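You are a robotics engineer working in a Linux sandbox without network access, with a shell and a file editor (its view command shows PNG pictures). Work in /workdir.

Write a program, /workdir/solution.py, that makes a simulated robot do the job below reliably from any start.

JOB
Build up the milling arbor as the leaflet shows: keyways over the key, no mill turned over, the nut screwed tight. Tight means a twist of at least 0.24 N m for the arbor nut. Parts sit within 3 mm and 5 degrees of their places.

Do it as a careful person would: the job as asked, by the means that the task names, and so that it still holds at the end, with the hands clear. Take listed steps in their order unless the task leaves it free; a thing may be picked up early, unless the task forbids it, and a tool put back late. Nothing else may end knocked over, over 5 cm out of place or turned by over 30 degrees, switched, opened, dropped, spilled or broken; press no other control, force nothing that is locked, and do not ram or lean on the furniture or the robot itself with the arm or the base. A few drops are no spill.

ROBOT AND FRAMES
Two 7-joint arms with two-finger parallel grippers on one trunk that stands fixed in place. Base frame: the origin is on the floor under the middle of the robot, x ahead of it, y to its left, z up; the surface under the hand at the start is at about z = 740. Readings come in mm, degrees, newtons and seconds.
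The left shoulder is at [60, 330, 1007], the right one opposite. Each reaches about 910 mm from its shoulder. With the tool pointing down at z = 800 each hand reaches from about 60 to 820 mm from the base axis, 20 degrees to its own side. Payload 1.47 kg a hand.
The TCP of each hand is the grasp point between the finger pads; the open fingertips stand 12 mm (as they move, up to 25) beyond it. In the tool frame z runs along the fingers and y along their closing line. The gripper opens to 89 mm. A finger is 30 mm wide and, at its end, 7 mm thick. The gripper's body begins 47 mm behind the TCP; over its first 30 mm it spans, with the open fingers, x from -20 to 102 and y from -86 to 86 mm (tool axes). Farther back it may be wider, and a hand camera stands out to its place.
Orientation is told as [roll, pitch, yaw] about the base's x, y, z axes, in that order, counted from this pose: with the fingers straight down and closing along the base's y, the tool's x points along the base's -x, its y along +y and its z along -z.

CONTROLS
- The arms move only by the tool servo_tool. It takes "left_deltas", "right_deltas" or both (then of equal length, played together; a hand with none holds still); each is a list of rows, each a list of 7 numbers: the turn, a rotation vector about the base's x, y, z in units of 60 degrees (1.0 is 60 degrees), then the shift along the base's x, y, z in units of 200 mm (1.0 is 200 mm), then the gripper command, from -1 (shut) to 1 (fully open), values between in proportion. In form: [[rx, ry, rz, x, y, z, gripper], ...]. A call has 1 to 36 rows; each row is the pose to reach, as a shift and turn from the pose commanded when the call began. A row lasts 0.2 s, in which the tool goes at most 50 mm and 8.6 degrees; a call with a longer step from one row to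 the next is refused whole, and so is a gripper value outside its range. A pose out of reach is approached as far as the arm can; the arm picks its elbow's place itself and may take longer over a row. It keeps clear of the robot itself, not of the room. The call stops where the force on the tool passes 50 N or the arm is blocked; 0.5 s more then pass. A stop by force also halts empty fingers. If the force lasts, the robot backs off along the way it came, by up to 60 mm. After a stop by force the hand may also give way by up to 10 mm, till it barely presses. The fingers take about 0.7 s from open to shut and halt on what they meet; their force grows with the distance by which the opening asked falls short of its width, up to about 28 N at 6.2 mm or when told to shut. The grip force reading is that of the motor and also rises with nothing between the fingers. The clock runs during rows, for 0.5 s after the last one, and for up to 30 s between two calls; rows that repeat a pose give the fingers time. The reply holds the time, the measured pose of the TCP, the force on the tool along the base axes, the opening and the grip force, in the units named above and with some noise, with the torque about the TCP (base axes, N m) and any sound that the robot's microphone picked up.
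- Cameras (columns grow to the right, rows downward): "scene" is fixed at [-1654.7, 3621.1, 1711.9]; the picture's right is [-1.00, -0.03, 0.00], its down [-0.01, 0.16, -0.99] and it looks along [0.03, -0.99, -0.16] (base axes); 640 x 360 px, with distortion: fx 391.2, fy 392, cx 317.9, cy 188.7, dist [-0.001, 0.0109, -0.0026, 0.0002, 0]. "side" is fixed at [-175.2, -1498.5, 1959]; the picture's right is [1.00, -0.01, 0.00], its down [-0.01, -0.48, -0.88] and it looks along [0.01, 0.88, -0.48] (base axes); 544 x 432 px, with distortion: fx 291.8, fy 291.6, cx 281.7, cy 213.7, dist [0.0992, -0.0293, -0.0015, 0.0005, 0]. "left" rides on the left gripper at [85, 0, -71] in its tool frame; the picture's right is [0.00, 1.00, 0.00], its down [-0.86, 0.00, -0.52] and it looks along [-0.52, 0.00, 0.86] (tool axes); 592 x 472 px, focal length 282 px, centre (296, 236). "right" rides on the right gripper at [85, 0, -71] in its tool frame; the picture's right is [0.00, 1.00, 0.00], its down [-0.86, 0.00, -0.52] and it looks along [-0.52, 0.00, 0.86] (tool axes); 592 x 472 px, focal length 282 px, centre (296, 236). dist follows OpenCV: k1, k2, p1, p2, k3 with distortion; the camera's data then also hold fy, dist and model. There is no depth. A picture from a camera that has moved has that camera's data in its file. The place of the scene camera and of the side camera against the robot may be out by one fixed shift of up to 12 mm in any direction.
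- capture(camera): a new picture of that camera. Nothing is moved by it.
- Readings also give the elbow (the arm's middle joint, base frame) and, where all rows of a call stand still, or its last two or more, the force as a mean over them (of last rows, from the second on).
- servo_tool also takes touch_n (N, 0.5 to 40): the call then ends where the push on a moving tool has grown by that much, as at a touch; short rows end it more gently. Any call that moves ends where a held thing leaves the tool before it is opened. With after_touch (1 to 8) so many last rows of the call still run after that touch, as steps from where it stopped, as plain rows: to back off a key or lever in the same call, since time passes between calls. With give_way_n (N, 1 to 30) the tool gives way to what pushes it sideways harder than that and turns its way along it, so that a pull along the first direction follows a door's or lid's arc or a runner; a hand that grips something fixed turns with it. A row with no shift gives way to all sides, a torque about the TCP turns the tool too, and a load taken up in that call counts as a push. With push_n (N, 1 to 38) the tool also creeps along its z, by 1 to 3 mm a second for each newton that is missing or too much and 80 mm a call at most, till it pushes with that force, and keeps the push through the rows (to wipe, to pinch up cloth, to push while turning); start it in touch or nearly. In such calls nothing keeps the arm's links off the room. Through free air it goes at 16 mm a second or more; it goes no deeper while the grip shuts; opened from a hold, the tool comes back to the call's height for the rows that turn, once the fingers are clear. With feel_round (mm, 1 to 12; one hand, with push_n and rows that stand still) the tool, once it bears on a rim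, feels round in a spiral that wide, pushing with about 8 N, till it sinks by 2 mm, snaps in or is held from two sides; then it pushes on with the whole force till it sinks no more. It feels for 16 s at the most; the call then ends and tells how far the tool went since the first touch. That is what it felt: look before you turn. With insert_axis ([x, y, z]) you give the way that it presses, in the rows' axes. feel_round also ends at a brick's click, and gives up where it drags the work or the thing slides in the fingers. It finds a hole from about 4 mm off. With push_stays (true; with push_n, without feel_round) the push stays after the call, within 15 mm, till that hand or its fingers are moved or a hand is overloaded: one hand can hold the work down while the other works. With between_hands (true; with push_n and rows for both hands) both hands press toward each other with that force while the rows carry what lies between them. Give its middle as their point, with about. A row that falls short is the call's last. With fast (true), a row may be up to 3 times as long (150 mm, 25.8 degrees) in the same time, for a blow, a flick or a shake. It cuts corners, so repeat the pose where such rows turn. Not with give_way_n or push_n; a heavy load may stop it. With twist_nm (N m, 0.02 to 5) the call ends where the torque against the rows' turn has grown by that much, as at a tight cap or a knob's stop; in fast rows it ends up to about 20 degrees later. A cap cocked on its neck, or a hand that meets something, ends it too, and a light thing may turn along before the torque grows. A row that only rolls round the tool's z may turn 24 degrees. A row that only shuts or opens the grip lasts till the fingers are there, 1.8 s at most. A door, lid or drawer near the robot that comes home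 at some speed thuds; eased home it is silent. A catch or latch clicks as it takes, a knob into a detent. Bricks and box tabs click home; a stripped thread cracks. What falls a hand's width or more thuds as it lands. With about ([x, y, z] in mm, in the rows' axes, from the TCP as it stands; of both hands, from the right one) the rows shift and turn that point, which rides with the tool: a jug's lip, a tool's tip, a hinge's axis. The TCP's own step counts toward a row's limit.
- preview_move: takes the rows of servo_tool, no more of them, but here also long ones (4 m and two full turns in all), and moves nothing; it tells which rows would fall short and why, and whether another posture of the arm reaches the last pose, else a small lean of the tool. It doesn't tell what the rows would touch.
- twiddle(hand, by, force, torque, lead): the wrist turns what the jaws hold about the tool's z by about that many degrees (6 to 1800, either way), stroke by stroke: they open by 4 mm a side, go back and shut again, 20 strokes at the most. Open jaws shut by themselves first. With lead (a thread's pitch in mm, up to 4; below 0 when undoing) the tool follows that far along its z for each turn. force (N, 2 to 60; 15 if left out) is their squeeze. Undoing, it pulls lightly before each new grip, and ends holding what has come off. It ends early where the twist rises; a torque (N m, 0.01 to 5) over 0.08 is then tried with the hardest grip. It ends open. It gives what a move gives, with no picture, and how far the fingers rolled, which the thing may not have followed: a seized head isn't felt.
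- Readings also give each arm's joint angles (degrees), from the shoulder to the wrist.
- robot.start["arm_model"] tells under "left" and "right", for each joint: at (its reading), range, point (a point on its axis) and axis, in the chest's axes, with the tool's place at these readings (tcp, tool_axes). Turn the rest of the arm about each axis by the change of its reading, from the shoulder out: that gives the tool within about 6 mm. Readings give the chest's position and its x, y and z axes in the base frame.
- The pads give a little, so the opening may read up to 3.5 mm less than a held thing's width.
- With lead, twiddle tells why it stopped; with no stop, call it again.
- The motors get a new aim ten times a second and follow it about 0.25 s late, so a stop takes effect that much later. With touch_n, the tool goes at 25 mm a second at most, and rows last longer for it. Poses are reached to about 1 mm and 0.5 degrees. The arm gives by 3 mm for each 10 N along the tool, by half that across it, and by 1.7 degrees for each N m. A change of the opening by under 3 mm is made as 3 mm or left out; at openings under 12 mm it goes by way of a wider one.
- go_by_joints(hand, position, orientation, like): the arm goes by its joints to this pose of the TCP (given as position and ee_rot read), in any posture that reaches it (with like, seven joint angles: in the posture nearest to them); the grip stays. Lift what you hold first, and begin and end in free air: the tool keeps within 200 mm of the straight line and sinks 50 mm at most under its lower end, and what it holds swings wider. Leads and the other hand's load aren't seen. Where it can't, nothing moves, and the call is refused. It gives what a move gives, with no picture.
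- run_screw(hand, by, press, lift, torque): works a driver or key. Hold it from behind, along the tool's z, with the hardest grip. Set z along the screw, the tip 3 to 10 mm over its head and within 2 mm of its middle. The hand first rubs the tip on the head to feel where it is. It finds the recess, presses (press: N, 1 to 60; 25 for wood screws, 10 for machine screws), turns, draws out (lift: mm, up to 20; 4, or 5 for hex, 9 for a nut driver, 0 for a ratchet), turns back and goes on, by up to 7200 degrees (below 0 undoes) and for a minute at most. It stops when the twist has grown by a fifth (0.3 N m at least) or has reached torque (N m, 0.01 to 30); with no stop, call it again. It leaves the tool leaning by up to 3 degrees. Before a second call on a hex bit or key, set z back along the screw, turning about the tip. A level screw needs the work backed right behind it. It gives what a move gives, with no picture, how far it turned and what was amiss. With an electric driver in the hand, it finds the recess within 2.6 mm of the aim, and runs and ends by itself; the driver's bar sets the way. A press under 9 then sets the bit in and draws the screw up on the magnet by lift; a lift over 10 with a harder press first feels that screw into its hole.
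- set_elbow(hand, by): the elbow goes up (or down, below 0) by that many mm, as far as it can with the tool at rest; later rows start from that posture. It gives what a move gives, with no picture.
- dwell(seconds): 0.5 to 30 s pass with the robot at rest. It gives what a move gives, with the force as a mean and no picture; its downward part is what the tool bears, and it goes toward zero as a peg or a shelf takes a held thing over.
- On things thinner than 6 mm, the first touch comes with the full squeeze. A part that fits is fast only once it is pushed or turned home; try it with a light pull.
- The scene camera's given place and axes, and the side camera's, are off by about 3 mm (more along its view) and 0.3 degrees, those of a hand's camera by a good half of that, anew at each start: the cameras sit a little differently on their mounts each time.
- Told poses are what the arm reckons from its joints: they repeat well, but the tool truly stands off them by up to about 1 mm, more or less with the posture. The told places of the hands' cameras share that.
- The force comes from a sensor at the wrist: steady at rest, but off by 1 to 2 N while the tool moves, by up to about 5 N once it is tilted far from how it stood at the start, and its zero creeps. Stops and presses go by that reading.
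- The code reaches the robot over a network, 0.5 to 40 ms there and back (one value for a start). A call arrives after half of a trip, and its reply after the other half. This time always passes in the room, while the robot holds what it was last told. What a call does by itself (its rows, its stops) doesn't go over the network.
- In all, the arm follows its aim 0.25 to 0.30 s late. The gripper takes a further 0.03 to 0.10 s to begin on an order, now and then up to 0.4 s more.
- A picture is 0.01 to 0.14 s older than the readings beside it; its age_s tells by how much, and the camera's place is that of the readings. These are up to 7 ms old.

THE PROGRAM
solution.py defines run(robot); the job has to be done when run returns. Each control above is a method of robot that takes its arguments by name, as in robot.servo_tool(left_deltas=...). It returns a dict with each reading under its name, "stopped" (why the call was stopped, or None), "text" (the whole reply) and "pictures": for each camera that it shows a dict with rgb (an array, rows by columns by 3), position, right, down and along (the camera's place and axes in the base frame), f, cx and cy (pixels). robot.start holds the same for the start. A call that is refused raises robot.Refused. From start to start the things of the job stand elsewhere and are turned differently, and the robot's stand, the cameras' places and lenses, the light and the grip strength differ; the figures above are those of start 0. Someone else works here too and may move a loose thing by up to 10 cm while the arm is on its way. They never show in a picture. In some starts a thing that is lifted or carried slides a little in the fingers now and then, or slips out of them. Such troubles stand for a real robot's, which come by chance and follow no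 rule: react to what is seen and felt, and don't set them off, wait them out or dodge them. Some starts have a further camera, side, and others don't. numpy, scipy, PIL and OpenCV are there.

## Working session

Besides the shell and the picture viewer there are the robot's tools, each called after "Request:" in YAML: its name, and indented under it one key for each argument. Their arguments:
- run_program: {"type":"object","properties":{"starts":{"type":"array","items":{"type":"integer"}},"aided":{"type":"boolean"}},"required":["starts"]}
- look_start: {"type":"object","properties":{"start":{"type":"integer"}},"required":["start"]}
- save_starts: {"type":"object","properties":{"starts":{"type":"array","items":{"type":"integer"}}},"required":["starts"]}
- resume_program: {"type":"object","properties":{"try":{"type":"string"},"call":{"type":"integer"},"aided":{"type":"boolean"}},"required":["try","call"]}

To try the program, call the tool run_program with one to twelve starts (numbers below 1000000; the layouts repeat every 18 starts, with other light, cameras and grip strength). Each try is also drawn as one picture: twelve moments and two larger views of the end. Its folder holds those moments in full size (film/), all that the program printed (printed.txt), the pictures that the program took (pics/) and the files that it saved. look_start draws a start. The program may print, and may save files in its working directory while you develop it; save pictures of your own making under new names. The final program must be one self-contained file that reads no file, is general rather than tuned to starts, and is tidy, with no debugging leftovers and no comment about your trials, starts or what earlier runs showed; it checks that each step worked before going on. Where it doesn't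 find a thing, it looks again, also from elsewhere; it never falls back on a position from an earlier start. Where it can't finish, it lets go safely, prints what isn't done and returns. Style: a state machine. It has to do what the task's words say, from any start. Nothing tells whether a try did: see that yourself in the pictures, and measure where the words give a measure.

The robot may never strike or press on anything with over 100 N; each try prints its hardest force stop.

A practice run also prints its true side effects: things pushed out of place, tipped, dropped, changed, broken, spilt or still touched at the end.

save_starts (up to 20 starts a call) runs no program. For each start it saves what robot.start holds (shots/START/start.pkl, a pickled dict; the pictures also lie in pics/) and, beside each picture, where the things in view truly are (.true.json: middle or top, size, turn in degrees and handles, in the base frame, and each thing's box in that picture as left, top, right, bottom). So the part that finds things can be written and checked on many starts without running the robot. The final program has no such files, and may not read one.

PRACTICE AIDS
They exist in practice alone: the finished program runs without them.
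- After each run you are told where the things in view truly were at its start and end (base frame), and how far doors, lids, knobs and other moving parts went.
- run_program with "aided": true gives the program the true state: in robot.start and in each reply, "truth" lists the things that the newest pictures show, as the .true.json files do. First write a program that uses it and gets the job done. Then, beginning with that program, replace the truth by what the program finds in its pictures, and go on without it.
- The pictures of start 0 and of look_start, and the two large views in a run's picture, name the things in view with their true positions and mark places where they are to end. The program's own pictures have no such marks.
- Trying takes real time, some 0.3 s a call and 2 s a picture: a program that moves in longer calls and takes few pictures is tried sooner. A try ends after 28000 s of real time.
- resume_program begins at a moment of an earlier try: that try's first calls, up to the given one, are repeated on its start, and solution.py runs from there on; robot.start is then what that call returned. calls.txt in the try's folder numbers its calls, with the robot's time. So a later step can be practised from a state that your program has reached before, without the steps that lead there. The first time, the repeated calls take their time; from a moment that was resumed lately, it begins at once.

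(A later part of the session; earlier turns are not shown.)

```bash
cd /workdir/dev; ls; cat build.sh; cat p4_job.py
```

```text
aid.py
avg.py
build.sh
c1.py
collect.py
ed.py
final.py
g1.py
g2.py
lib0.py
lib1.py
old
p1_head.py
p2a.py
p2b.py
p2c.py
p2d.py
p2e.py
p3_arm.py
p4_job.py
r1.py
recs.py
s1.py
s2.py
s3.py
s4.py
shim.py
st1.py
st2.py
t1.py
t2.py
t3.py
truths.py
v1.py
v2.py
vw.py
#!/bin/sh
cd /workdir/dev
cat p1_head.py p2a.py p2b.py p2c.py p2d.py p2e.py p3_arm.py p4_job.py > final.py
if [ "$1" = final ]; then cp final.py ../solution.py; else cat final.py shim.py $2 > ../solution.py; fi
python -m pyflakes final.py 2>/dev/null; python -m py_compile ../solution.py; wc -l final.py; awk 'length>120{print FILENAME": "FNR" long"}' final.py

# ---------------------------------------------------------------- the job

SURVEY_ROUNDS = (   # x, y, z and yaw of the left hand; the right hand mirrors them
    ((560, 440, 1080, 90), (560, 250, 1080, 90), (560, 60, 1080, 90)),
    ((420, 560, 1080, 90), (400, 140, 1080, 60), (600, 340, 1060, 150), (600, 120, 1060, 30)),
)
TIP_SEARCH = ((0, 0), (2.5, 0), (-2.5, 0), (0, 2.5), (0, -2.5), (5, 0), (-5, 0))
CLEAR_Z = TIP + 42          # the TCP passes over the arbor at this height
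DEEPEST_Z = TIP - 45        # below this the palm meets the arbor's tip
SEATED_TWIST = 0.06         # N m; the nut has met the stack
TIGHT_TWISTS = (0.32, 0.29, 0.26)   # N m; the lower ones are for fingers that slip before the first
NUT_DRAG = 1.0              # the parts above the key turn about this far with the nut


@dataclass
class Hold:
    """A part in the fingers, in the tool's frame."""
    centre: np.ndarray          # of its upper face
    keyway: float               # the keyway's bearing less the hand's yaw
    scale: float = 1.0          # its apparent size


class Job:
    VISITS = 10                 # to any one state for any one part

    def __init__(self, robot):
        self.link = Link(robot)
        self.arms = [Arm(self.link, "left"), Arm(self.link, "right")]
        self.arm = self.arms[0]             # the one at work
        self.builders = []                  # those that reach the arbor
        self.arbor = self.leaflet = None
        self.parts = []                     # on the bench
        self.done = 0                       # parts on the arbor
        self.part = self.way = self.hold = None
        self.failed = []                    # approaches to the next part
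        self.tight = False

    def run(self):
        state, visits = self.survey, Counter()
        while state:
            visits[state, self.done] += 1
            if visits[state, self.done] > self.VISITS:
                state = self.give_up
            try:
                state = state()
            except Stuck as mishap:
                print(f"{self.kind.name}: {mishap}")
                state = self.recover

    # ---- what is known

    @property
    def kind(self):
        return LEAFLET_ORDER[self.done]

    @property
    def seat(self):
        return FIRST_SEAT + sum(kind.height for kind in LEAFLET_ORDER[:self.done])

    @property
    def keyed(self):
        """Whether the key itself sets the turn of the next part."""
        return self.seat < KEY_TOP - 4

    @property
    def keyway_goal(self):
        return self.arbor.key + (0 if self.keyed else NUT_DRAG)

    @property
    def axis(self):
        """The arbor as the working arm finds it."""
        return Arbor(self.arm.arbor_xy, self.arbor.key)

    @property
    def top(self):
        """The middle of the held part's upper face."""
        return self.arm.position + self.arm.axes @ self.hold.centre

    @property
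    def bottom(self):
        return self.top[2] - self.kind.height

    @property
    def gripping(self):
        return -2.5 < self.arm.opening - self.kind.diameter < 1.5

    @property
    def at_arbor(self):
        return self.arm.arbor_xy is not None and np.linalg.norm(self.arm.position[:2] - self.arm.arbor_xy) < 25

    def balls(self, but=None):
        return obstacles(self.arbor, self.leaflet, [part for part in self.parts if part is not but])

    def arbor_yaw(self, arm, keyway):
        """The yaw that puts a keyway, given from the hand's yaw, over the key."""
        return arm.outward(self.arbor.xy) + 180 if self.kind is NUT else self.keyway_goal - keyway

    def direct(self, way, keyway):
        """Whether a part that is taken this way can go on the arbor without a new grip."""
        if way.arm not in self.builders or way.lean:
            return False
        if keyway is None:
            return True
        return abs(way.arm.last_joint(self.arbor.xy, self.arbor_yaw(way.arm, keyway - way.yaw))) < Arm.ROLL_LIMIT

    def ways_to(self, part):
        balls = self.balls(but=part)
        ways = [way for arm in self.builders for way in approaches(arm, part.xy, part.kind, [0], balls)
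                if self.direct(way, part.keyway)]
        return ways or [way for arm in self.arms for way in approaches(arm, part.xy, part.kind, LEANS, balls)]

    def aim(self, bottom):
        """The TCP's place and yaw for the held part to be on the arbor's axis, its lower face at this height."""
        yaw = self.arbor_yaw(self.arm, self.hold.keyway)
        return at(self.axis.xy, bottom + self.kind.height) - tool_axes(yaw) @ self.hold.centre, yaw

    # ---- moves that several states share

    def use(self, arm):
        for other in self.arms:
            if other is not arm:
                other.park()
        self.arm = arm
        return arm

    def transport(self, low_routes, goal, yaw):
        """Take the held part to a goal, low over the bench if one of the routes is free."""
        arm, balls = self.arm, obstacles(self.arbor, self.leaflet, [])
        lean = self.way.lean
        route = next((route for route in low_routes if passable(arm, route, yaw, balls)), None)
        if route is None:
            arm.rise()
            route = [arm.entry(goal, tool_axes(yaw, lean)), goal]
        for point in route:
            arm.go(point, yaw, lean)
        if not self.gripping:
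            raise Slipped(f"the {arm.name} hand lost its load")

    def let_go(self):
        self.hold = None
        self.arm.set_jaws(ready_opening(self.kind))

    def take_on_arbor(self, bottom, keyway=None):
        """Grip the part that is on the arbor with its lower face at this height."""
        arm, kind = self.arm, self.kind
        yaw = arm.outward(self.axis.xy) + 180
        grip_z = bottom + fingertip(kind.diameter) + 2.5
        if grip_z < DEEPEST_Z:
            raise Stuck("it hangs on the shaft, below the fingers' reach")
        arm.preset_jaws(ready_opening(kind))
        arm.go(at(self.axis.xy, CLEAR_Z), yaw, 0)
        arm.shift((grip_z - arm.position[2]) * UP, touch_n=6)
        arm.set_jaws(0)
        if not self.gripping:
            raise Stuck("the fingers did not get it on the arbor")
        self.way = Approach(arm, yaw, 0.0, 0.0, arm.position, arm.position)
        centre = np.array([0, 0, arm.position[2] - bottom - kind.height])
        self.hold = Hold(centre, (self.keyway_goal if keyway is None else keyway) - arm.yaw)

    # ---- states

    def survey(self):
        """Look over the bench, from more places if need be, for the arbor and the parts that are left."""
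        charts, wanted = [], LEAFLET_ORDER[self.done:]
        for stations in SURVEY_ROUNDS:
            for arm in sorted(self.arms, key=lambda arm: arm.parked):
                self.use(arm).rise()
                for x, y, z, yaw in stations:
                    arm.travel(np.array([x, arm.side * y, z], float), arm.side * yaw)
                    charts.append(Chart(arm.look()))
            self.leaflet = find_leaflet(charts) or self.leaflet
            self.arbor = self.arbor or find_plate(charts, self.leaflet)
            if self.arbor:
                self.parts = find_parts(charts, self.arbor, self.leaflet, self.seat, wanted)
                if len(self.parts) == len(wanted):
                    break
        if not any(part.kind is self.kind for part in self.parts):
            return self.survey
        self.builders = self.builders or [arm for arm in self.arms
                                          if arm.reaches(at(self.arbor.xy, CLEAR_Z), tool_axes(0))]
        return self.gauge if any(arm.arbor_xy is None for arm in self.builders) else self.choose

    def gauge(self):
        """Circle the arbor's tip with one hand to learn the axis, the key's side and the camera's error."""
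        arm = self.use(next(arm for arm in self.builders if arm.arbor_xy is None))
        xy = self.arbor.xy
        yaws = arm.outward(xy) + arm.side * np.array([45, 135, 225, 315])
        arm.set_jaws(arm.OPEN)
        arm.travel(arm.entry(xy, tool_axes(0)), yaws[0])
        sights = [(arm.look(), arm.axes)]
        arm.go(at(xy, CLEAR_Z))
        for yaw in yaws:
            arm.go(at(xy, TIP + 18), yaw, 0)
            sights.append((arm.look(), arm.axes))
        arm.go(at(xy + 75 * heading(yaws[2]), TIP + 18), yaws[2], 0)
        sights.append((arm.look(), arm.axes))
        arm.go(at(arm.position, CLEAR_Z))
        xy, shift, plainness = gauge_tip(sights[1:], xy)
        for view, axes in sights:
            view.origin += axes @ shift
        views = [view for view, _ in sights]
        angle = square_up(views[0], Arbor(xy, self.arbor.key)).key
        darkness = {key: key_darkness(views[1:5], xy, key) for key in (angle, angle + 180)}
        if plainness < 0.45 or np.ptp(list(darkness.values())) < 0.15:
            self.arbor = self.arbor if any(other.arbor_xy is not None for other in self.arms) else None
            raise Stuck("the arbor does not show plainly")
        arm.arbor_xy, arm.camera_shift = xy, shift
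        self.arbor = Arbor(xy, max(darkness, key=darkness.get))
        return self.gauge if any(arm.arbor_xy is None for arm in self.builders) else self.choose

    def choose(self):
        """Pick the next part and the way to come down on it."""
        def cost(option):
            part, way = option
            return (way.cost + 100 * (not self.direct(way, part.keyway)) + np.linalg.norm(part.xy - self.arbor.xy) / 100
                    + 150 * sum(way.resembles(failed, 35) for failed in self.failed))

        options = [(part, way) for part in self.parts if part.kind is self.kind for way in self.ways_to(part)]
        if not options:
            return self.survey
        self.part, self.way = min(options, key=cost)
        return self.inspect

    def inspect(self):
        """Hover over the part and see exactly where it and its keyway are."""
        way, part, kind = self.way, self.part, self.kind
        arm = self.use(way.arm)
        arm.rise()
        arm.travel(way.entry, way.yaw, way.lean)
        arm.preset_jaws(ready_opening(kind))
        arm.go(way.hover, way.yaw, way.lean)
        view = arm.look()
        face = find_face(view, kind, at(part.xy, BENCH + kind.height), 12)
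        blue = view.share_like(SHORT, at(face.xy, BENCH) + skin(kind, arm.yaw + 180)) > 0.4
        if face.plainness < 0.55 or blue != (kind is SHORT):
            print(f"{kind.name}: it is not where it was seen")
            self.failed.append(way)
            return self.survey
        part.xy, part.keyway = face.xy, face.keyway
        return self.grasp if any(way.resembles(other, 0) for other in self.ways_to(part)) else self.choose

    def grasp(self):
        """Feel for the bench beside the part, grip it low and see how it sits in the fingers."""
        arm, way, kind = self.arm, self.way, self.kind
        self.failed.append(way)
        point = grasp_point(self.part.xy, kind, way.yaw, way.lean)
        arm.go(point + 24 * UP, way.yaw, way.lean)
        for touch in (2, 3):
            arm.shift(point - 3 * UP - arm.position, touch_n=touch)
            if arm.position[2] < point[2] + 2.5:
                break
        else:
            raise Stuck("the fingers met something above the bench")
        growth = fingertip(kind.diameter) - fingertip(ready_opening(kind))
        arm.shift((growth + (-1.0 if kind is ANGLE else 0.8)) * UP)   # the angle mill has only a low rim to hold
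        arm.set_jaws(0)
        if not self.gripping:
            raise Stuck("the fingers did not get it")
        top = at(self.part.xy, BENCH + kind.height)
        face = find_face(arm.look(), kind, top, 6)
        centre = (at(face.xy, top[2]) - arm.position) @ arm.axes
        if face.plainness < 0.5 or abs(centre[1]) > 6:
            raise Stuck("it does not show plainly in the fingers")
        self.failed.pop()
        self.parts = [part for part in self.parts if part is not self.part]
        self.hold = Hold(centre * [1, 0, 1], face.keyway - arm.yaw, face.scale)
        arm.go(arm.position + HOVER * UP, way.yaw, way.lean, step=15)
        return self.carry if self.direct(way, face.keyway) else self.ferry

    def ferry(self):
        """Set the held part down on a free spot, from where it can be gripped anew for the arbor."""
        arm, kind, balls = self.arm, self.kind, self.balls()
        spots = np.array([[x, y] for x in np.arange(380.0, 640, 30) for y in np.arange(-390.0, 400, 30)])
        for spot in sorted(spots, key=lambda spot: np.linalg.norm(spot - arm.position[:2])):
            room = (np.linalg.norm(balls[:, :2] - spot, axis=1) - balls[:, 3]).min() - kind.diameter / 2
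            if room < 45 or all(np.linalg.norm(spot - other.shoulder[:2]) > 640 for other in self.builders):
                continue
            ways = list(approaches(arm, spot, kind, [self.way.lean], balls))
            if ways:
                break
        else:
            raise Stuck("there is no free spot on the bench")
        way = min(ways, key=lambda way: way.cost + abs(arm.turn_to(way.hover, way.yaw)) / 10)
        self.transport([[way.hover]] if self.bottom < BENCH + 2 * HOVER else [], way.hover, way.yaw)
        arm.shift((BENCH - 6 - self.bottom) * UP, touch_n=3)
        if self.bottom > BENCH + 7:
            self.parts.append(Part(SIDE if kind is NUT else NUT, spot))
            raise Stuck("the spot on the bench is not free")
        self.parts.append(Part(kind, self.top[:2], arm.yaw + self.hold.keyway))
        self.let_go()
        arm.go(way.hover)
        return self.choose

    def carry(self):
        """Bring the part over the arbor's tip and see whether it has slid in the fingers."""
        arm, hold = self.arm, self.hold
        over, yaw = self.aim(TIP + 10)
        here = arm.position
        spots = [here[:2], *(self.arbor.xy + radius * heading(angle)
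                             for radius in (110, 140, 170) for angle in range(0, 360, 15))]

        def cost(spot):
            gap = min((np.linalg.norm(spot - part.xy) for part in self.parts), default=np.inf)
            return np.linalg.norm(spot - self.arbor.xy) + 0.4 * np.linalg.norm(spot - here[:2]) + 2 * max(70 - gap, 0)

        routes = [[at(spot, here[2]), at(spot, over[2] + 4)] for spot in sorted(spots, key=cost)]
        self.transport(routes, over, yaw)
        arm.go(over, yaw, 0)
        face = find_face(arm.look(), self.kind, self.top, 6, arm.yaw + hold.keyway, hold.scale)
        along, across, _ = (at(face.xy, self.top[2]) - self.top) @ arm.axes
        if face.plainness < 0.4 or not -2.5 < along < 6 or abs(across) > 2:
            raise Stuck("it has shifted in the fingers")
        if along > 1.7:     # the slanting camera shows a slide down the fingers as a shift toward it
            hold.centre[2] += along
        return self.start_nut if self.kind is NUT else self.find_tip

    def find_tip(self):
        """Feel for the place where the bore takes the arbor's tip."""
        centre = self.hold.centre
        for offset in TIP_SEARCH:
            self.hold.centre = centre + [*offset, 0]
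            self.arm.go(*self.aim(TIP + 6), 0)
            self.arm.shift((TIP - 9 - self.bottom) * UP, touch_n=4)
            if self.bottom < TIP - 5:
                return self.thread
            self.arm.shift(6 * UP)
        raise Stuck("it does not go over the arbor's tip")

    def thread(self):
        """Lower the part past the shoulder until it lies on the stack or the key has it, and let go."""
        arm = self.arm
        goal = max(self.seat - 4, self.bottom - (arm.position[2] - DEEPEST_Z))
        twists, stalls = iter([4, -8, 12, -16, 20, -24]), 0
        while stalls < 4:
            before = self.bottom
            if before < SHOULDER - 6 or arm.shift((max(goal, SHOULDER - 9) - before) * UP, step=1.5, touch_n=11):
                arm.shift((goal - self.bottom) * UP, touch_n=11)
            if self.bottom < max(goal, self.seat) + 5:
                self.let_go()
                arm.go(at(arm.position, CLEAR_Z))
                return self.check
            twist = next(twists, 0) if abs(self.bottom - KEY_TOP) < 5 else 0
            arm.shift(at(arm.force / 3, 0.7), turn=twist)
            stalls += not twist and self.bottom > before - 1
        raise Stuck("it does not go down the arbor")

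    def check(self):
        """See from aside whether the part is on its seat."""
        arm, axis = self.arm, self.axis
        yaw = arm.outward(axis.xy) + arm.side * 35
        arm.preset_jaws(arm.OPEN)
        arm.go(at(axis.xy - 40 * heading(yaw), CLEAR_Z), yaw, 0)
        gap = gap_on_arbor(arm.look(), self.kind, axis, self.seat)
        if gap is None:
            print(f"{self.kind.name}: it is not on the arbor")
            return self.survey
        if self.kind is NUT:
            if gap < 3 and self.tight:
                return self.finish
            self.take_on_arbor(self.seat + gap)
            return self.screw
        if gap >= 4:
            self.take_on_arbor(self.seat + gap)
            raise Stuck("it has not reached its seat")
        return self.advance if self.keyed else self.align

    def align(self):
        """See from above whether a keyway that the key does not reach is in line with it; if not, turn it."""
        arm, axis = self.arm, self.axis
        yaw = max(axis.key + np.array([-90, 90]), key=lambda yaw: heading(yaw) @ (arm.shoulder[:2] - axis.xy))
        place = axis.xy + 15 * heading(axis.key) + 85 * heading(yaw)
        arm.go(at(place, CLEAR_Z), yaw, 0)
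        arm.go(at(place, TIP - 20))
        keyway = keyway_on_arbor(arm.look(), self.kind, axis, self.seat + self.kind.height)
        arm.go(at(place, CLEAR_Z))
        if abs(keyway - self.keyway_goal) < 1.8:
            return self.advance
        self.take_on_arbor(self.seat, keyway)
        arm.shift(3 * UP)
        arm.shift(np.zeros(3), turn=self.keyway_goal - keyway)
        return self.thread

    def advance(self):
        self.done += 1
        self.failed = []
        return self.choose

    def start_nut(self):
        """Set the nut on the thread."""
        self.arm.go(*self.aim(TIP + 6), 0)
        self.arm.shift(-14 * UP, step=1.5, touch_n=4)
        if abs(self.bottom - TIP + 1) > 6:
            raise Stuck("it does not meet the thread")
        return self.screw

    def screw(self):
        """Run the nut down to the stack, then tighten it in one short go, as more strokes would drag the collars."""
        arm, yaw = self.arm, self.arm.yaw
        self.hold = None

        def twiddle(by, torque):
            twist = arm.twiddle(by, torque)
            arm.go(at(self.axis.xy, arm.position[2]), yaw, 0)
            return twist

        seated = any(twiddle(by, SEATED_TWIST) for by in (540, 720, 720, 720, 720))
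        self.tight = seated and any(twiddle(120, torque) >= TIGHT_TWISTS[-1] for torque in TIGHT_TWISTS)
        self.let_go()
        arm.go(at(arm.position, CLEAR_Z))
        return self.check

    def recover(self):
        """Get the hand free after a mishap and take up the job again from what is seen."""
        arm, at_arbor = self.arm, self.at_arbor
        if not (self.hold and self.gripping):
            self.hold = None
            arm.set_jaws(max(arm.opening, ready_opening(self.kind)))
        height = CLEAR_Z if at_arbor else BENCH + 25 + HOVER
        if arm.position[2] < height:
            arm.glide(at(arm.position, height), step=10)
        if self.hold:
            return self.ferry
        return self.check if at_arbor else self.survey

    def finish(self):
        self.clear_hands()
        print("The arbor is built up and its nut is tight.")

    def give_up(self):
        try:
            if self.hold and self.recover() == self.ferry:
                self.ferry()
        except Stuck as mishap:
            print(mishap)
        self.clear_hands()
        print("Not done:", ", ".join(kind.name for kind in LEAFLET_ORDER[self.done:]))

    def clear_hands(self):
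        try:
            self.arm.park()
        except Stuck as mishap:
            print(mishap)


def run(robot):
    Job(robot).run()
```

```bash
cd /workdir/dev; cat p1_head.py p3_arm.py; cat shim.py; cat ed.py
```

```text
"""Build up the milling arbor: collars, mills and bush in the leaflet's order, then the nut.

Lengths are in mm, angles in degrees and forces in N, in the robot's base frame unless said otherwise.
The job is run by the state machine `Job`; each state returns the next one.
"""
import re
from collections import Counter
from dataclasses import dataclass

import cv2
import numpy as np
from scipy import ndimage, optimize
from scipy.spatial.transform import Rotation


# ---------------------------------------------------------------- the kit

@dataclass(frozen=True)
class Kind:
    name: str
    diameter: float
    height: float
    face: float                 # radius of the upper face
    bore: float = 8.3           # radius
    teeth: int = 0
    first_tooth: float = 0.0    # angle from the keyway to a tooth's edge on the upper face


LONG = Kind("long collar", 27, 16, 13.4)
SHORT = Kind("short collar", 27, 9, 13.4)
SIDE = Kind("side mill", 52, 10, 26.0, teeth=12, first_tooth=1.0)
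SLAB = Kind("slab mill", 42, 20, 21.0, teeth=8, first_tooth=29.7)
ANGLE = Kind("angle mill", 48, 11, 17.1, teeth=14, first_tooth=14.1)
BUSH = Kind("running bush", 36, 22, 17.9)
NUT = Kind("arbor nut", 32, 14, 15.3, bore=7.1)
KINDS = (LONG, SHORT, SIDE, SLAB, ANGLE, BUSH, NUT)
LEAFLET_ORDER = (LONG, SIDE, SHORT, SLAB, SHORT, SIDE, LONG, ANGLE, SHORT, BUSH, LONG, NUT)

BENCH = 740.0
PLATE_TOP = BENCH + 10
PLATE_HALF = np.array([35.0, 62.0])     # along the key's direction, across it
FIRST_SEAT = BENCH + 46
KEY_TOP = BENCH + 148
SHOULDER = BENCH + 192
TIP = BENCH + 204.7
NUT_PITCH = 1.5
LEAFLET_SLOPE = 63.0
LEAFLET_WIDTH = 420.0
KIT_SPREAD = 600.0                      # things farther from the arbor belong to another job
TRAVEL_Z = TIP + 85


# ---------------------------------------------------------------- geometry

UP = np.array([0.0, 0.0, 1.0])


def wrap(angle):
    return (angle + 180.0) % 360.0 - 180.0


def heading(angle):
    angle = np.radians(angle)
    return np.stack([np.cos(angle), np.sin(angle)], -1)


def bearing(vector):
    return np.degrees(np.arctan2(vector[1], vector[0]))


def at(xy, z):
    xy = np.asarray(xy, float)[..., :2]
    return np.concatenate([xy, np.broadcast_to(np.asarray(z, float)[..., None], xy.shape[:-1] + (1,))], -1)


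def tool_axes(yaw, lean=0.0, roll=0.0):
    return Rotation.from_euler("xyz", [roll, lean, yaw], degrees=True).as_matrix() * [-1, 1, -1]


def fingertip(opening):
    """How far the fingertips stand beyond the TCP; the fingers swing on links of 55 mm."""
    return np.sqrt(55.0 ** 2 - (opening / 2 - 9.0) ** 2) - 30.0


@dataclass
class Part:
    kind: Kind
    xy: np.ndarray
    keyway: float = None        # bearing of the keyway, once seen from near


@dataclass
class Arbor:
    xy: np.ndarray
    key: float                  # bearing of the key


@dataclass
class Leaflet:
    """The leaflet's lower edge on the bench, from its right end to its left."""
    right: np.ndarray
    left: np.ndarray

    @property
    def back(self):
        return heading(bearing(self.left - self.right) - 90)


# ---------------------------------------------------------------- the arms

class Stuck(Exception):
    """A move did not get where it was meant to go."""


class Slipped(Stuck):
    """The held part has left the fingers."""


class Link:
    """The robot and its latest readings."""

    def __init__(self, robot):
        self.robot = robot
        self.reply = robot.start

    def call(self, control, **arguments):
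        try:
            self.reply = getattr(self.robot, control)(**arguments)
        except self.robot.Refused as refusal:
            raise Stuck(f"{control} was refused: {refusal}") from refusal
        return self.reply


class Arm:
    UPPER, FORE, WRIST_OUT, WRIST_UP = 297.7, 351.2, 76.0, 247.0
    STRETCH = 638.0             # greatest distance from shoulder to wrist that is used
    ROLL_LIMIT = 160.0          # of the last joint
    OPEN = 88.9

    def __init__(self, link, name):
        self.link, self.name = link, name
        self.side = 1 if name == "left" else -1
        chest = np.array(link.reply["chest position"], float)
        self.shoulder = chest + link.reply["arm_model"][name]["point"][0]
        self.jaws = 1.0
        self.camera_shift = np.zeros(3)     # the camera's error, in the tool's axes
        self.arbor_xy = None                # where this arm finds the arbor's axis
        self.parked = False

    def read(self, what):
        return self.link.reply[f"{self.name}_{what}"]

    @property
    def position(self):
        return np.array(self.read("position"), float)

    @property
    def axes(self):
        roll, lean, yaw = self.read("ee_rot")
        return tool_axes(yaw, lean, roll)

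    @property
    def yaw(self):
        return self.read("ee_rot")[2]

    @property
    def lean(self):
        return self.read("ee_rot")[1]

    @property
    def opening(self):
        return self.read("gripper_width")

    @property
    def force(self):
        return np.array(self.read("force"), float)

    def wrist(self, position, axes):
        along = axes[:, 2]
        flange = position - self.WRIST_UP * along
        out = flange - self.shoulder
        out -= along * (out @ along)
        return flange - self.WRIST_OUT * out / np.linalg.norm(out)

    def reaches(self, position, axes):
        return 230 < np.linalg.norm(self.wrist(position, axes) - self.shoulder) < self.STRETCH

    def outward(self, xy):
        return bearing(xy[:2] - self.shoulder[:2])

    def last_joint(self, xy, yaw):
        return wrap(self.side * (yaw - self.outward(xy)) - 180)

    def posture(self, position, yaw, lean):
        """Joint angles for this pose with the elbow straight up, clear of everything on the bench."""
        axes = tool_axes(yaw, lean)
        arm = self.wrist(position, axes) - self.shoulder
        span = min(np.linalg.norm(arm), self.UPPER + self.FORE - 1)
        lift = np.arccos((self.UPPER ** 2 + span ** 2 - self.FORE ** 2) / (2 * self.UPPER * span))
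        bend = np.arccos((span ** 2 - self.UPPER ** 2 - self.FORE ** 2) / (2 * self.UPPER * self.FORE))
        second = 79.8 - np.degrees(np.arcsin(arm[2] / span) + lift)
        fourth = 23.0 + np.degrees(bend)
        outward = np.degrees(np.arcsin(axes[:2, 2] @ heading(bearing(arm))))
        return [-self.side * bearing(arm), second, 0.0, fourth, 0.0, 180 - second - fourth - outward,
                self.last_joint(position, yaw)]

    def travel(self, position, yaw, lean=0.0):
        """Go by the joints to a pose high over the bench."""
        self.parked = False
        self.link.call("go_by_joints", hand=self.name, position=[float(v) for v in position],
                       orientation=[0.0, float(lean), float(wrap(yaw))],
                       like=[float(v) for v in self.posture(position, yaw, lean)])
        if np.linalg.norm(self.position - position) > 6:
            raise Stuck(f"the {self.name} hand did not get to {np.round(position)}")

    def play(self, rows, **limits):
        self.parked = False
        rows = [[float(v) for v in row] for row in rows]
        stopped = self.link.call("servo_tool", **{f"{self.name}_deltas": rows}, **limits)["stopped"]
        if stopped and "left the tool" in stopped:
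            raise Slipped(f"the {self.name} hand lost its load")
        return stopped

    def turn_to(self, position, yaw):
        """The turn to this yaw, the way round that the last joint allows."""
        turn = wrap(yaw - self.yaw)
        if abs(turn) > 10:
            swing = wrap(self.outward(position) - self.outward(self.position))
            joint = self.read("joint angles")[6] + self.side * (turn - swing)
            turn += self.side * 360 * np.round((self.last_joint(position, yaw) - joint) / 360)
        return turn

    def glide(self, position, yaw=None, lean=None, step=35.0):
        """Go in a straight line. Tells whether it got there."""
        position = np.asarray(position, float)
        lean = self.lean if lean is None else lean
        turn = 0.0 if yaw is None else self.turn_to(position, yaw)
        while True:
            start, axes, yaw_now, lean_now = self.position, self.axes, self.yaw, self.lean
            count = int(max(np.linalg.norm(position - start) / step, np.hypot(turn, lean - lean_now) / 7.5)) + 1
            now = min(count, 34, int(count * 160 / max(abs(turn), 1)))
            rows = []
            for share in np.arange(1, now + 1) / count:
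                goal = tool_axes(yaw_now + share * turn, lean_now + share * (lean - lean_now))
                spin = Rotation.from_matrix(goal @ axes.T).as_rotvec(degrees=True)
                rows.append([*spin / 60, *(position - start) * share / 200, self.jaws])
            stopped = self.play(rows + rows[-1:] * (2 if now == count else 0))
            if stopped:
                raise Stuck(f"the {self.name} hand was stopped: {stopped}")
            if now == count:
                return np.linalg.norm(self.position - position) < 5
            turn -= turn * now / count + wrap(self.yaw - yaw_now - turn * now / count)

    def go(self, position, yaw=None, lean=None, **options):
        """Glide there; near full stretch the arm lags and needs a second call."""
        if not any(self.glide(position, yaw, lean, **options) for _ in range(2)):
            raise Stuck(f"the {self.name} hand did not get to {np.round(position)}")

    def shift(self, by, turn=0.0, step=3.0, **limits):
        """Add a small shift and a turn about the vertical to the commanded pose. Tells whether it ran through."""
        by = np.asarray(by, float)
        count = min(int(max(np.linalg.norm(by) / step, abs(turn) / 4)) + 1, 34)
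        rows = [[0, 0, turn * share / 60, *by * share / 200, self.jaws] for share in np.arange(1, count + 1) / count]
        return not self.play(rows + rows[-1:] * 2, **limits)

    def preset_jaws(self, opening):
        """Have the jaws take this opening during the next move."""
        self.jaws = float(np.clip(2 * opening / self.OPEN - 1, -1, 1))

    def set_jaws(self, opening):
        self.preset_jaws(opening)
        self.play([[0, 0, 0, 0, 0, 0, self.jaws]] * 3)

    def twiddle(self, by, torque):
        """Screw clockwise, stroke by stroke. Tells the twist at which it stopped, or 0 if it ran through."""
        stopped = self.link.call("twiddle", hand=self.name, by=by, force=15, torque=torque, lead=NUT_PITCH)["stopped"]
        self.preset_jaws(self.opening)
        reached = re.search(r"at about ([\d.]+) N m", stopped or "")
        return float(reached[1]) if reached else torque * ("rose to the torque" in (stopped or ""))

    def rise(self):
        """Go up to the travelling height, drawing in as far as the arm needs to."""
        if self.position[2] < TRAVEL_Z - 10:
            self.go(self.entry(self.position, self.axes))

    def entry(self, position, axes):
        """The nearest place within reach at travelling height."""
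        point = at(position, TRAVEL_Z)
        inward = -at(heading(self.outward(point)), 0)
        while np.linalg.norm(self.wrist(point, axes) - self.shoulder) > self.STRETCH - 5:
            point = point + 4 * inward
        return point

    def park(self):
        if not self.parked:
            self.rise()
            self.travel(self.shoulder + [320, self.side * 130, 90], self.side * 100)
            self.parked = True

    def look(self):
        picture = self.link.robot.capture(camera=self.name)["pictures"][self.name]
        return View(picture, self.axes @ self.camera_shift)


# ---------------------------------------------------------------- planning

def hand_boxes(opening):
    """Fingers, knuckles, body and camera as boxes in the tool's frame: lower and upper corners."""
    finger, knuckle = opening / 2 + 12, 57 + opening / 3
    lower = [[-16, -finger, -20], [-18, -knuckle, -70], [-42, -56, -215], [30, -18, -125]]
    upper = [[16, finger, 25], [18, knuckle, -15], [42, 56, -45], [114, 18, -60]]
    return np.array(lower, float), np.array(upper, float)


def obstacles(arbor, leaflet, parts):
    """Everything on the bench as balls: rows of x, y, z and radius."""
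    balls = [[*arbor.xy, z, 28 if z < KEY_TOP + 30 else 17] for z in np.arange(BENCH + 20, TIP - 5, 12)]
    along, across = heading(arbor.key), heading(arbor.key + 90)
    for a in np.linspace(-1, 1, 5):
        for b in np.linspace(-1, 1, 9):
            spot = arbor.xy + a * (PLATE_HALF[0] - 7) * along + b * (PLATE_HALF[1] - 7) * across
            balls.append([*spot, PLATE_TOP, 9])
    for part in parts:
        balls.append([*part.xy, BENCH + part.kind.height / 2, part.kind.diameter / 2])
    if leaflet is not None:
        run, rise = heading(LEAFLET_SLOPE)
        for foot in np.linspace(leaflet.right, leaflet.left, 22):
            for up in np.arange(0, 310, 18):
                balls.append([*(foot + (up * run + 8) * leaflet.back), BENCH + up * rise, 14])
    return np.array(balls)


def clearance(arm, position, axes, opening, balls):
    lower, upper = hand_boxes(opening)
    local = ((balls[:, :3] - position) @ axes)[:, None]
    to_hand = np.linalg.norm(np.maximum(np.maximum(lower - local, local - upper), 0), axis=2).min(1)
    to_wrist = np.linalg.norm(balls[:, :3] - arm.wrist(position, axes), axis=1) - 45
    return (np.minimum(to_hand, to_wrist) - balls[:, 3]).min()


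@dataclass
class Approach:
    """A way for a hand to come down on a spot of the bench."""
    arm: Arm
    yaw: float
    lean: float
    cost: float
    hover: np.ndarray
    entry: np.ndarray

    def resembles(self, other, turn):
        return self.arm is other.arm and self.lean == other.lean and abs(wrap(self.yaw - other.yaw)) <= turn


HOVER = 38.0
LEANS = np.arange(-28.0, 29, 4)


def ready_opening(kind):
    return kind.diameter + 14


def grasp_point(xy, kind, yaw, lean):
    """The TCP's place when the ready fingers touch the bench beside the part; a leaning hand uses its low corner."""
    axes = tool_axes(yaw, lean)
    tips = axes[:, 2] * fingertip(ready_opening(kind))
    corner = axes[:, 0] * np.sign(-axes[2, 0])
    return at(xy - tips[:2] - min(abs(lean), 7) * corner[:2], BENCH - tips[2] - 15 * corner[2])


def approaches(arm, xy, kind, leans, balls):
    """All free ways for this arm to come down on a part."""
    opening = ready_opening(kind)
    near = balls[np.linalg.norm(balls[:, :2] - xy, axis=1) < 300]
    for lean in leans:
        for yaw in np.arange(-180.0, 180.0, 10.0):
            axes = tool_axes(yaw, lean)
            point = grasp_point(xy, kind, yaw, lean)
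            hover = point + HOVER * UP
            joint = abs(arm.last_joint(point, yaw))
            if joint > arm.ROLL_LIMIT or not (arm.reaches(point, axes) and arm.reaches(hover, axes)):
                continue
            entry = arm.entry(hover, axes)
            way = [point, *np.linspace(hover, entry, 7)]
            room = min(clearance(arm, spot, axes, opening, near) for spot in way) if len(near) else np.inf
            if room > 3:
                cost = 2 * abs(lean) + max(25 - room, 0) + 3 * max(10 - room, 0) + max(joint - 120, 0) / 8
                yield Approach(arm, yaw, lean, cost, hover, entry)


def passable(arm, route, yaw, balls):
    """Whether the hand can follow these points with its load, turning to this yaw on the first leg."""
    turn, start = arm.turn_to(route[0], yaw), arm.position
    shares = np.linspace(0, 1, int(np.linalg.norm(route[0] - start) / 12 + abs(turn) / 6) + 2)
    poses = [(start + share * (route[0] - start), arm.yaw + share * turn) for share in shares]
    poses += [(point, yaw) for leg in zip(route, route[1:]) for point in np.linspace(*leg, 8)]
    needed = min(clearance(arm, start, arm.axes, arm.opening, balls) - 1, 18)
    for point, yaw_there in poses:
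        axes = tool_axes(yaw_there, arm.lean)
        if not arm.reaches(point, axes) or clearance(arm, point, axes, arm.opening, balls) < needed:
            return False
    return True



# ---- development recorder
import pickle, time, functools
np.set_printoptions(precision=2, suppress=True, linewidth=250, legacy='1.25')
_LOG = open('log.txt', 'w'); _REC = []; _STATE = {'truth': [], 'start': None, 'state': None, 'job': None}
def log(*a): print(*a, file=_LOG, flush=True)
def _near(name, p):
    T = [t for t in (_STATE['truth'] or []) if t['name'] == name]
    if not T: return None
    t = min(T, key=lambda t: np.linalg.norm(np.array(t['centre']) - p))
    return t['centre'], 'kw', wrap(t['yaw'] - 90), 'tilt', t.get('tilt')
class Recorder:
    def __init__(s, robot):
        s._r = robot; s.start = robot.start; s.Refused = robot.Refused; s.last = robot.start; s.n = 0
        _STATE['start'] = robot.start.get('truth'); _STATE['truth'] = robot.start.get('truth')
    def __getattr__(s, name):
        def f(**kw):
            s.n += 1
            try: r = getattr(s._r, name)(**kw)
            except s.Refused as e:
                log(s.n, name, 'REFUSED', e); raise
            if name == 'capture':
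                h = kw['camera']; _STATE['truth'] = r.get('truth'); J = _STATE['job']
                p = dict(r['pictures'][h]); p['rgb'] = cv2.imencode('.png', p['rgb'])[1]
                _REC.append({'n': s.n, 'hand': h, 'pic': p, 'truth': r.get('truth'), 'tag': _STATE.get('state'), 'done': J.done, 'shift': J.arm.camera_shift.copy(), 'axis': J.arm.arbor_xy, 'key': J.arbor and J.arbor.key,
                             'hold': J.hold and (J.hold.centre.copy(), J.hold.keyway, J.hold.scale), 'part': J.part and J.part.xy.copy(), 'read': {k: v for k, v in s.last.items() if k.startswith(h)}})
                log(s.n, 'capture', h, len(_REC) - 1)
                return r
            s.last = r
            h = kw.get('hand') or ('left' if 'left_deltas' in kw else 'right')
            extra = [l for l in r['text'].split('\n') if not l.startswith(('left', 'right', 'chest', 'time', 'truth'))]
            opts = {k: v for k, v in kw.items() if not k.endswith('deltas') and k not in ('hand', 'like', 'position', 'orientation')}
            log(s.n, f"{r['time_s']:.1f}", name[:5], h[0], opts or '', r[h + '_position'], r[h + '_ee_rot'], 'F', r[h + '_force'], 'w', r[h + '_gripper_width'], 'q', [int(v) for v in r[h + '_joint angles']], [e.replace('the force on the tool changed by as much as was asked; the commanded pose now lies on the row\'s line, as far along as the tool got', 'TOUCH') for e in extra] or '')
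            return r
        return f
def _wrap_state(name):
    g = getattr(Job, name)
    @functools.wraps(g)
    def f(self, *a):
        _STATE['state'] = name; _STATE['job'] = self
        log('STATE', name, self.done, self.kind.name, ('bottom %.1f' % self.bottom, self.hold.centre, '%.1f' % self.hold.keyway) if self.hold else '')
        try: r = g(self, *a)
        except Stuck as e:
            log('MISHAP', name, self.kind.name, e, self.arm.position, ('bottom %.1f' % self.bottom) if self.hold else ''); raise
        if name == 'survey': log('= parts', self.arbor, self.leaflet, [(p.kind.name[:5], *p.xy.round()) for p in self.parts])
        if name == 'choose' and self.way: log('= way', self.part.xy, self.part.keyway, self.arm.name, self.way.arm.name, self.way.yaw, self.way.lean, '%.1f' % self.way.cost)
        return r
    setattr(Job, name, f)
for _n in [n for n in list(vars(Job))[list(vars(Job)).index('survey'):] if callable(getattr(Job, n)) and not n.startswith('_')]: _wrap_state(_n)
def _wrap_fn(name, show):
    g = globals()[name]
    def f(*a, **k):
        r = g(*a, **k); log('=', name, _STATE['state'], *show(r, *a)); return r
    globals()[name] = f
_wrap_fn('find_face', lambda r, v, k, near, *a: (k.name, r.xy, 'sc %.3f kw %.1f pl %.2f lead %.2f' % (r.scale, r.keyway, r.plainness, r.lead), 'off', r.xy - near[:2], 'TRUE', _near(k.name, near)))
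_wrap_fn('gauge_tip', lambda r, *a: r)
_wrap_fn('square_up', lambda r, *a: (r,))
_wrap_fn('key_darkness', lambda r, *a: ('%.2f' % r,))
_wrap_fn('gap_on_arbor', lambda r, v, k, ar, seat: (k.name, r, 'TRUE', _near(k.name, at(ar.xy, seat + k.height / 2))))
_wrap_fn('keyway_on_arbor', lambda r, v, k, ar, top: (k.name, '%.2f' % r, 'TRUE', _near(k.name, at(ar.xy, top - k.height / 2))))
def run(robot):
    t0 = time.process_time()
    try: Job(Recorder(robot)).run()
    except Exception as e:
        import traceback; log(traceback.format_exc()); print('EXC', repr(e)[:200])
    finally:
        pickle.dump(_REC, open('rec.pkl', 'wb')); log('cpu', time.process_time() - t0)
def sub(f,a,b):
    s=open(f).read(); assert s.count(a)==1,(f,s.count(a),a); open(f,'w').write(s.replace(a,b))
def between(f,a,b,new):
    s=open(f).read(); i=s.index(a); j=s.index(b,i); open(f,'w').write(s[:i]+new+s[j:])
```

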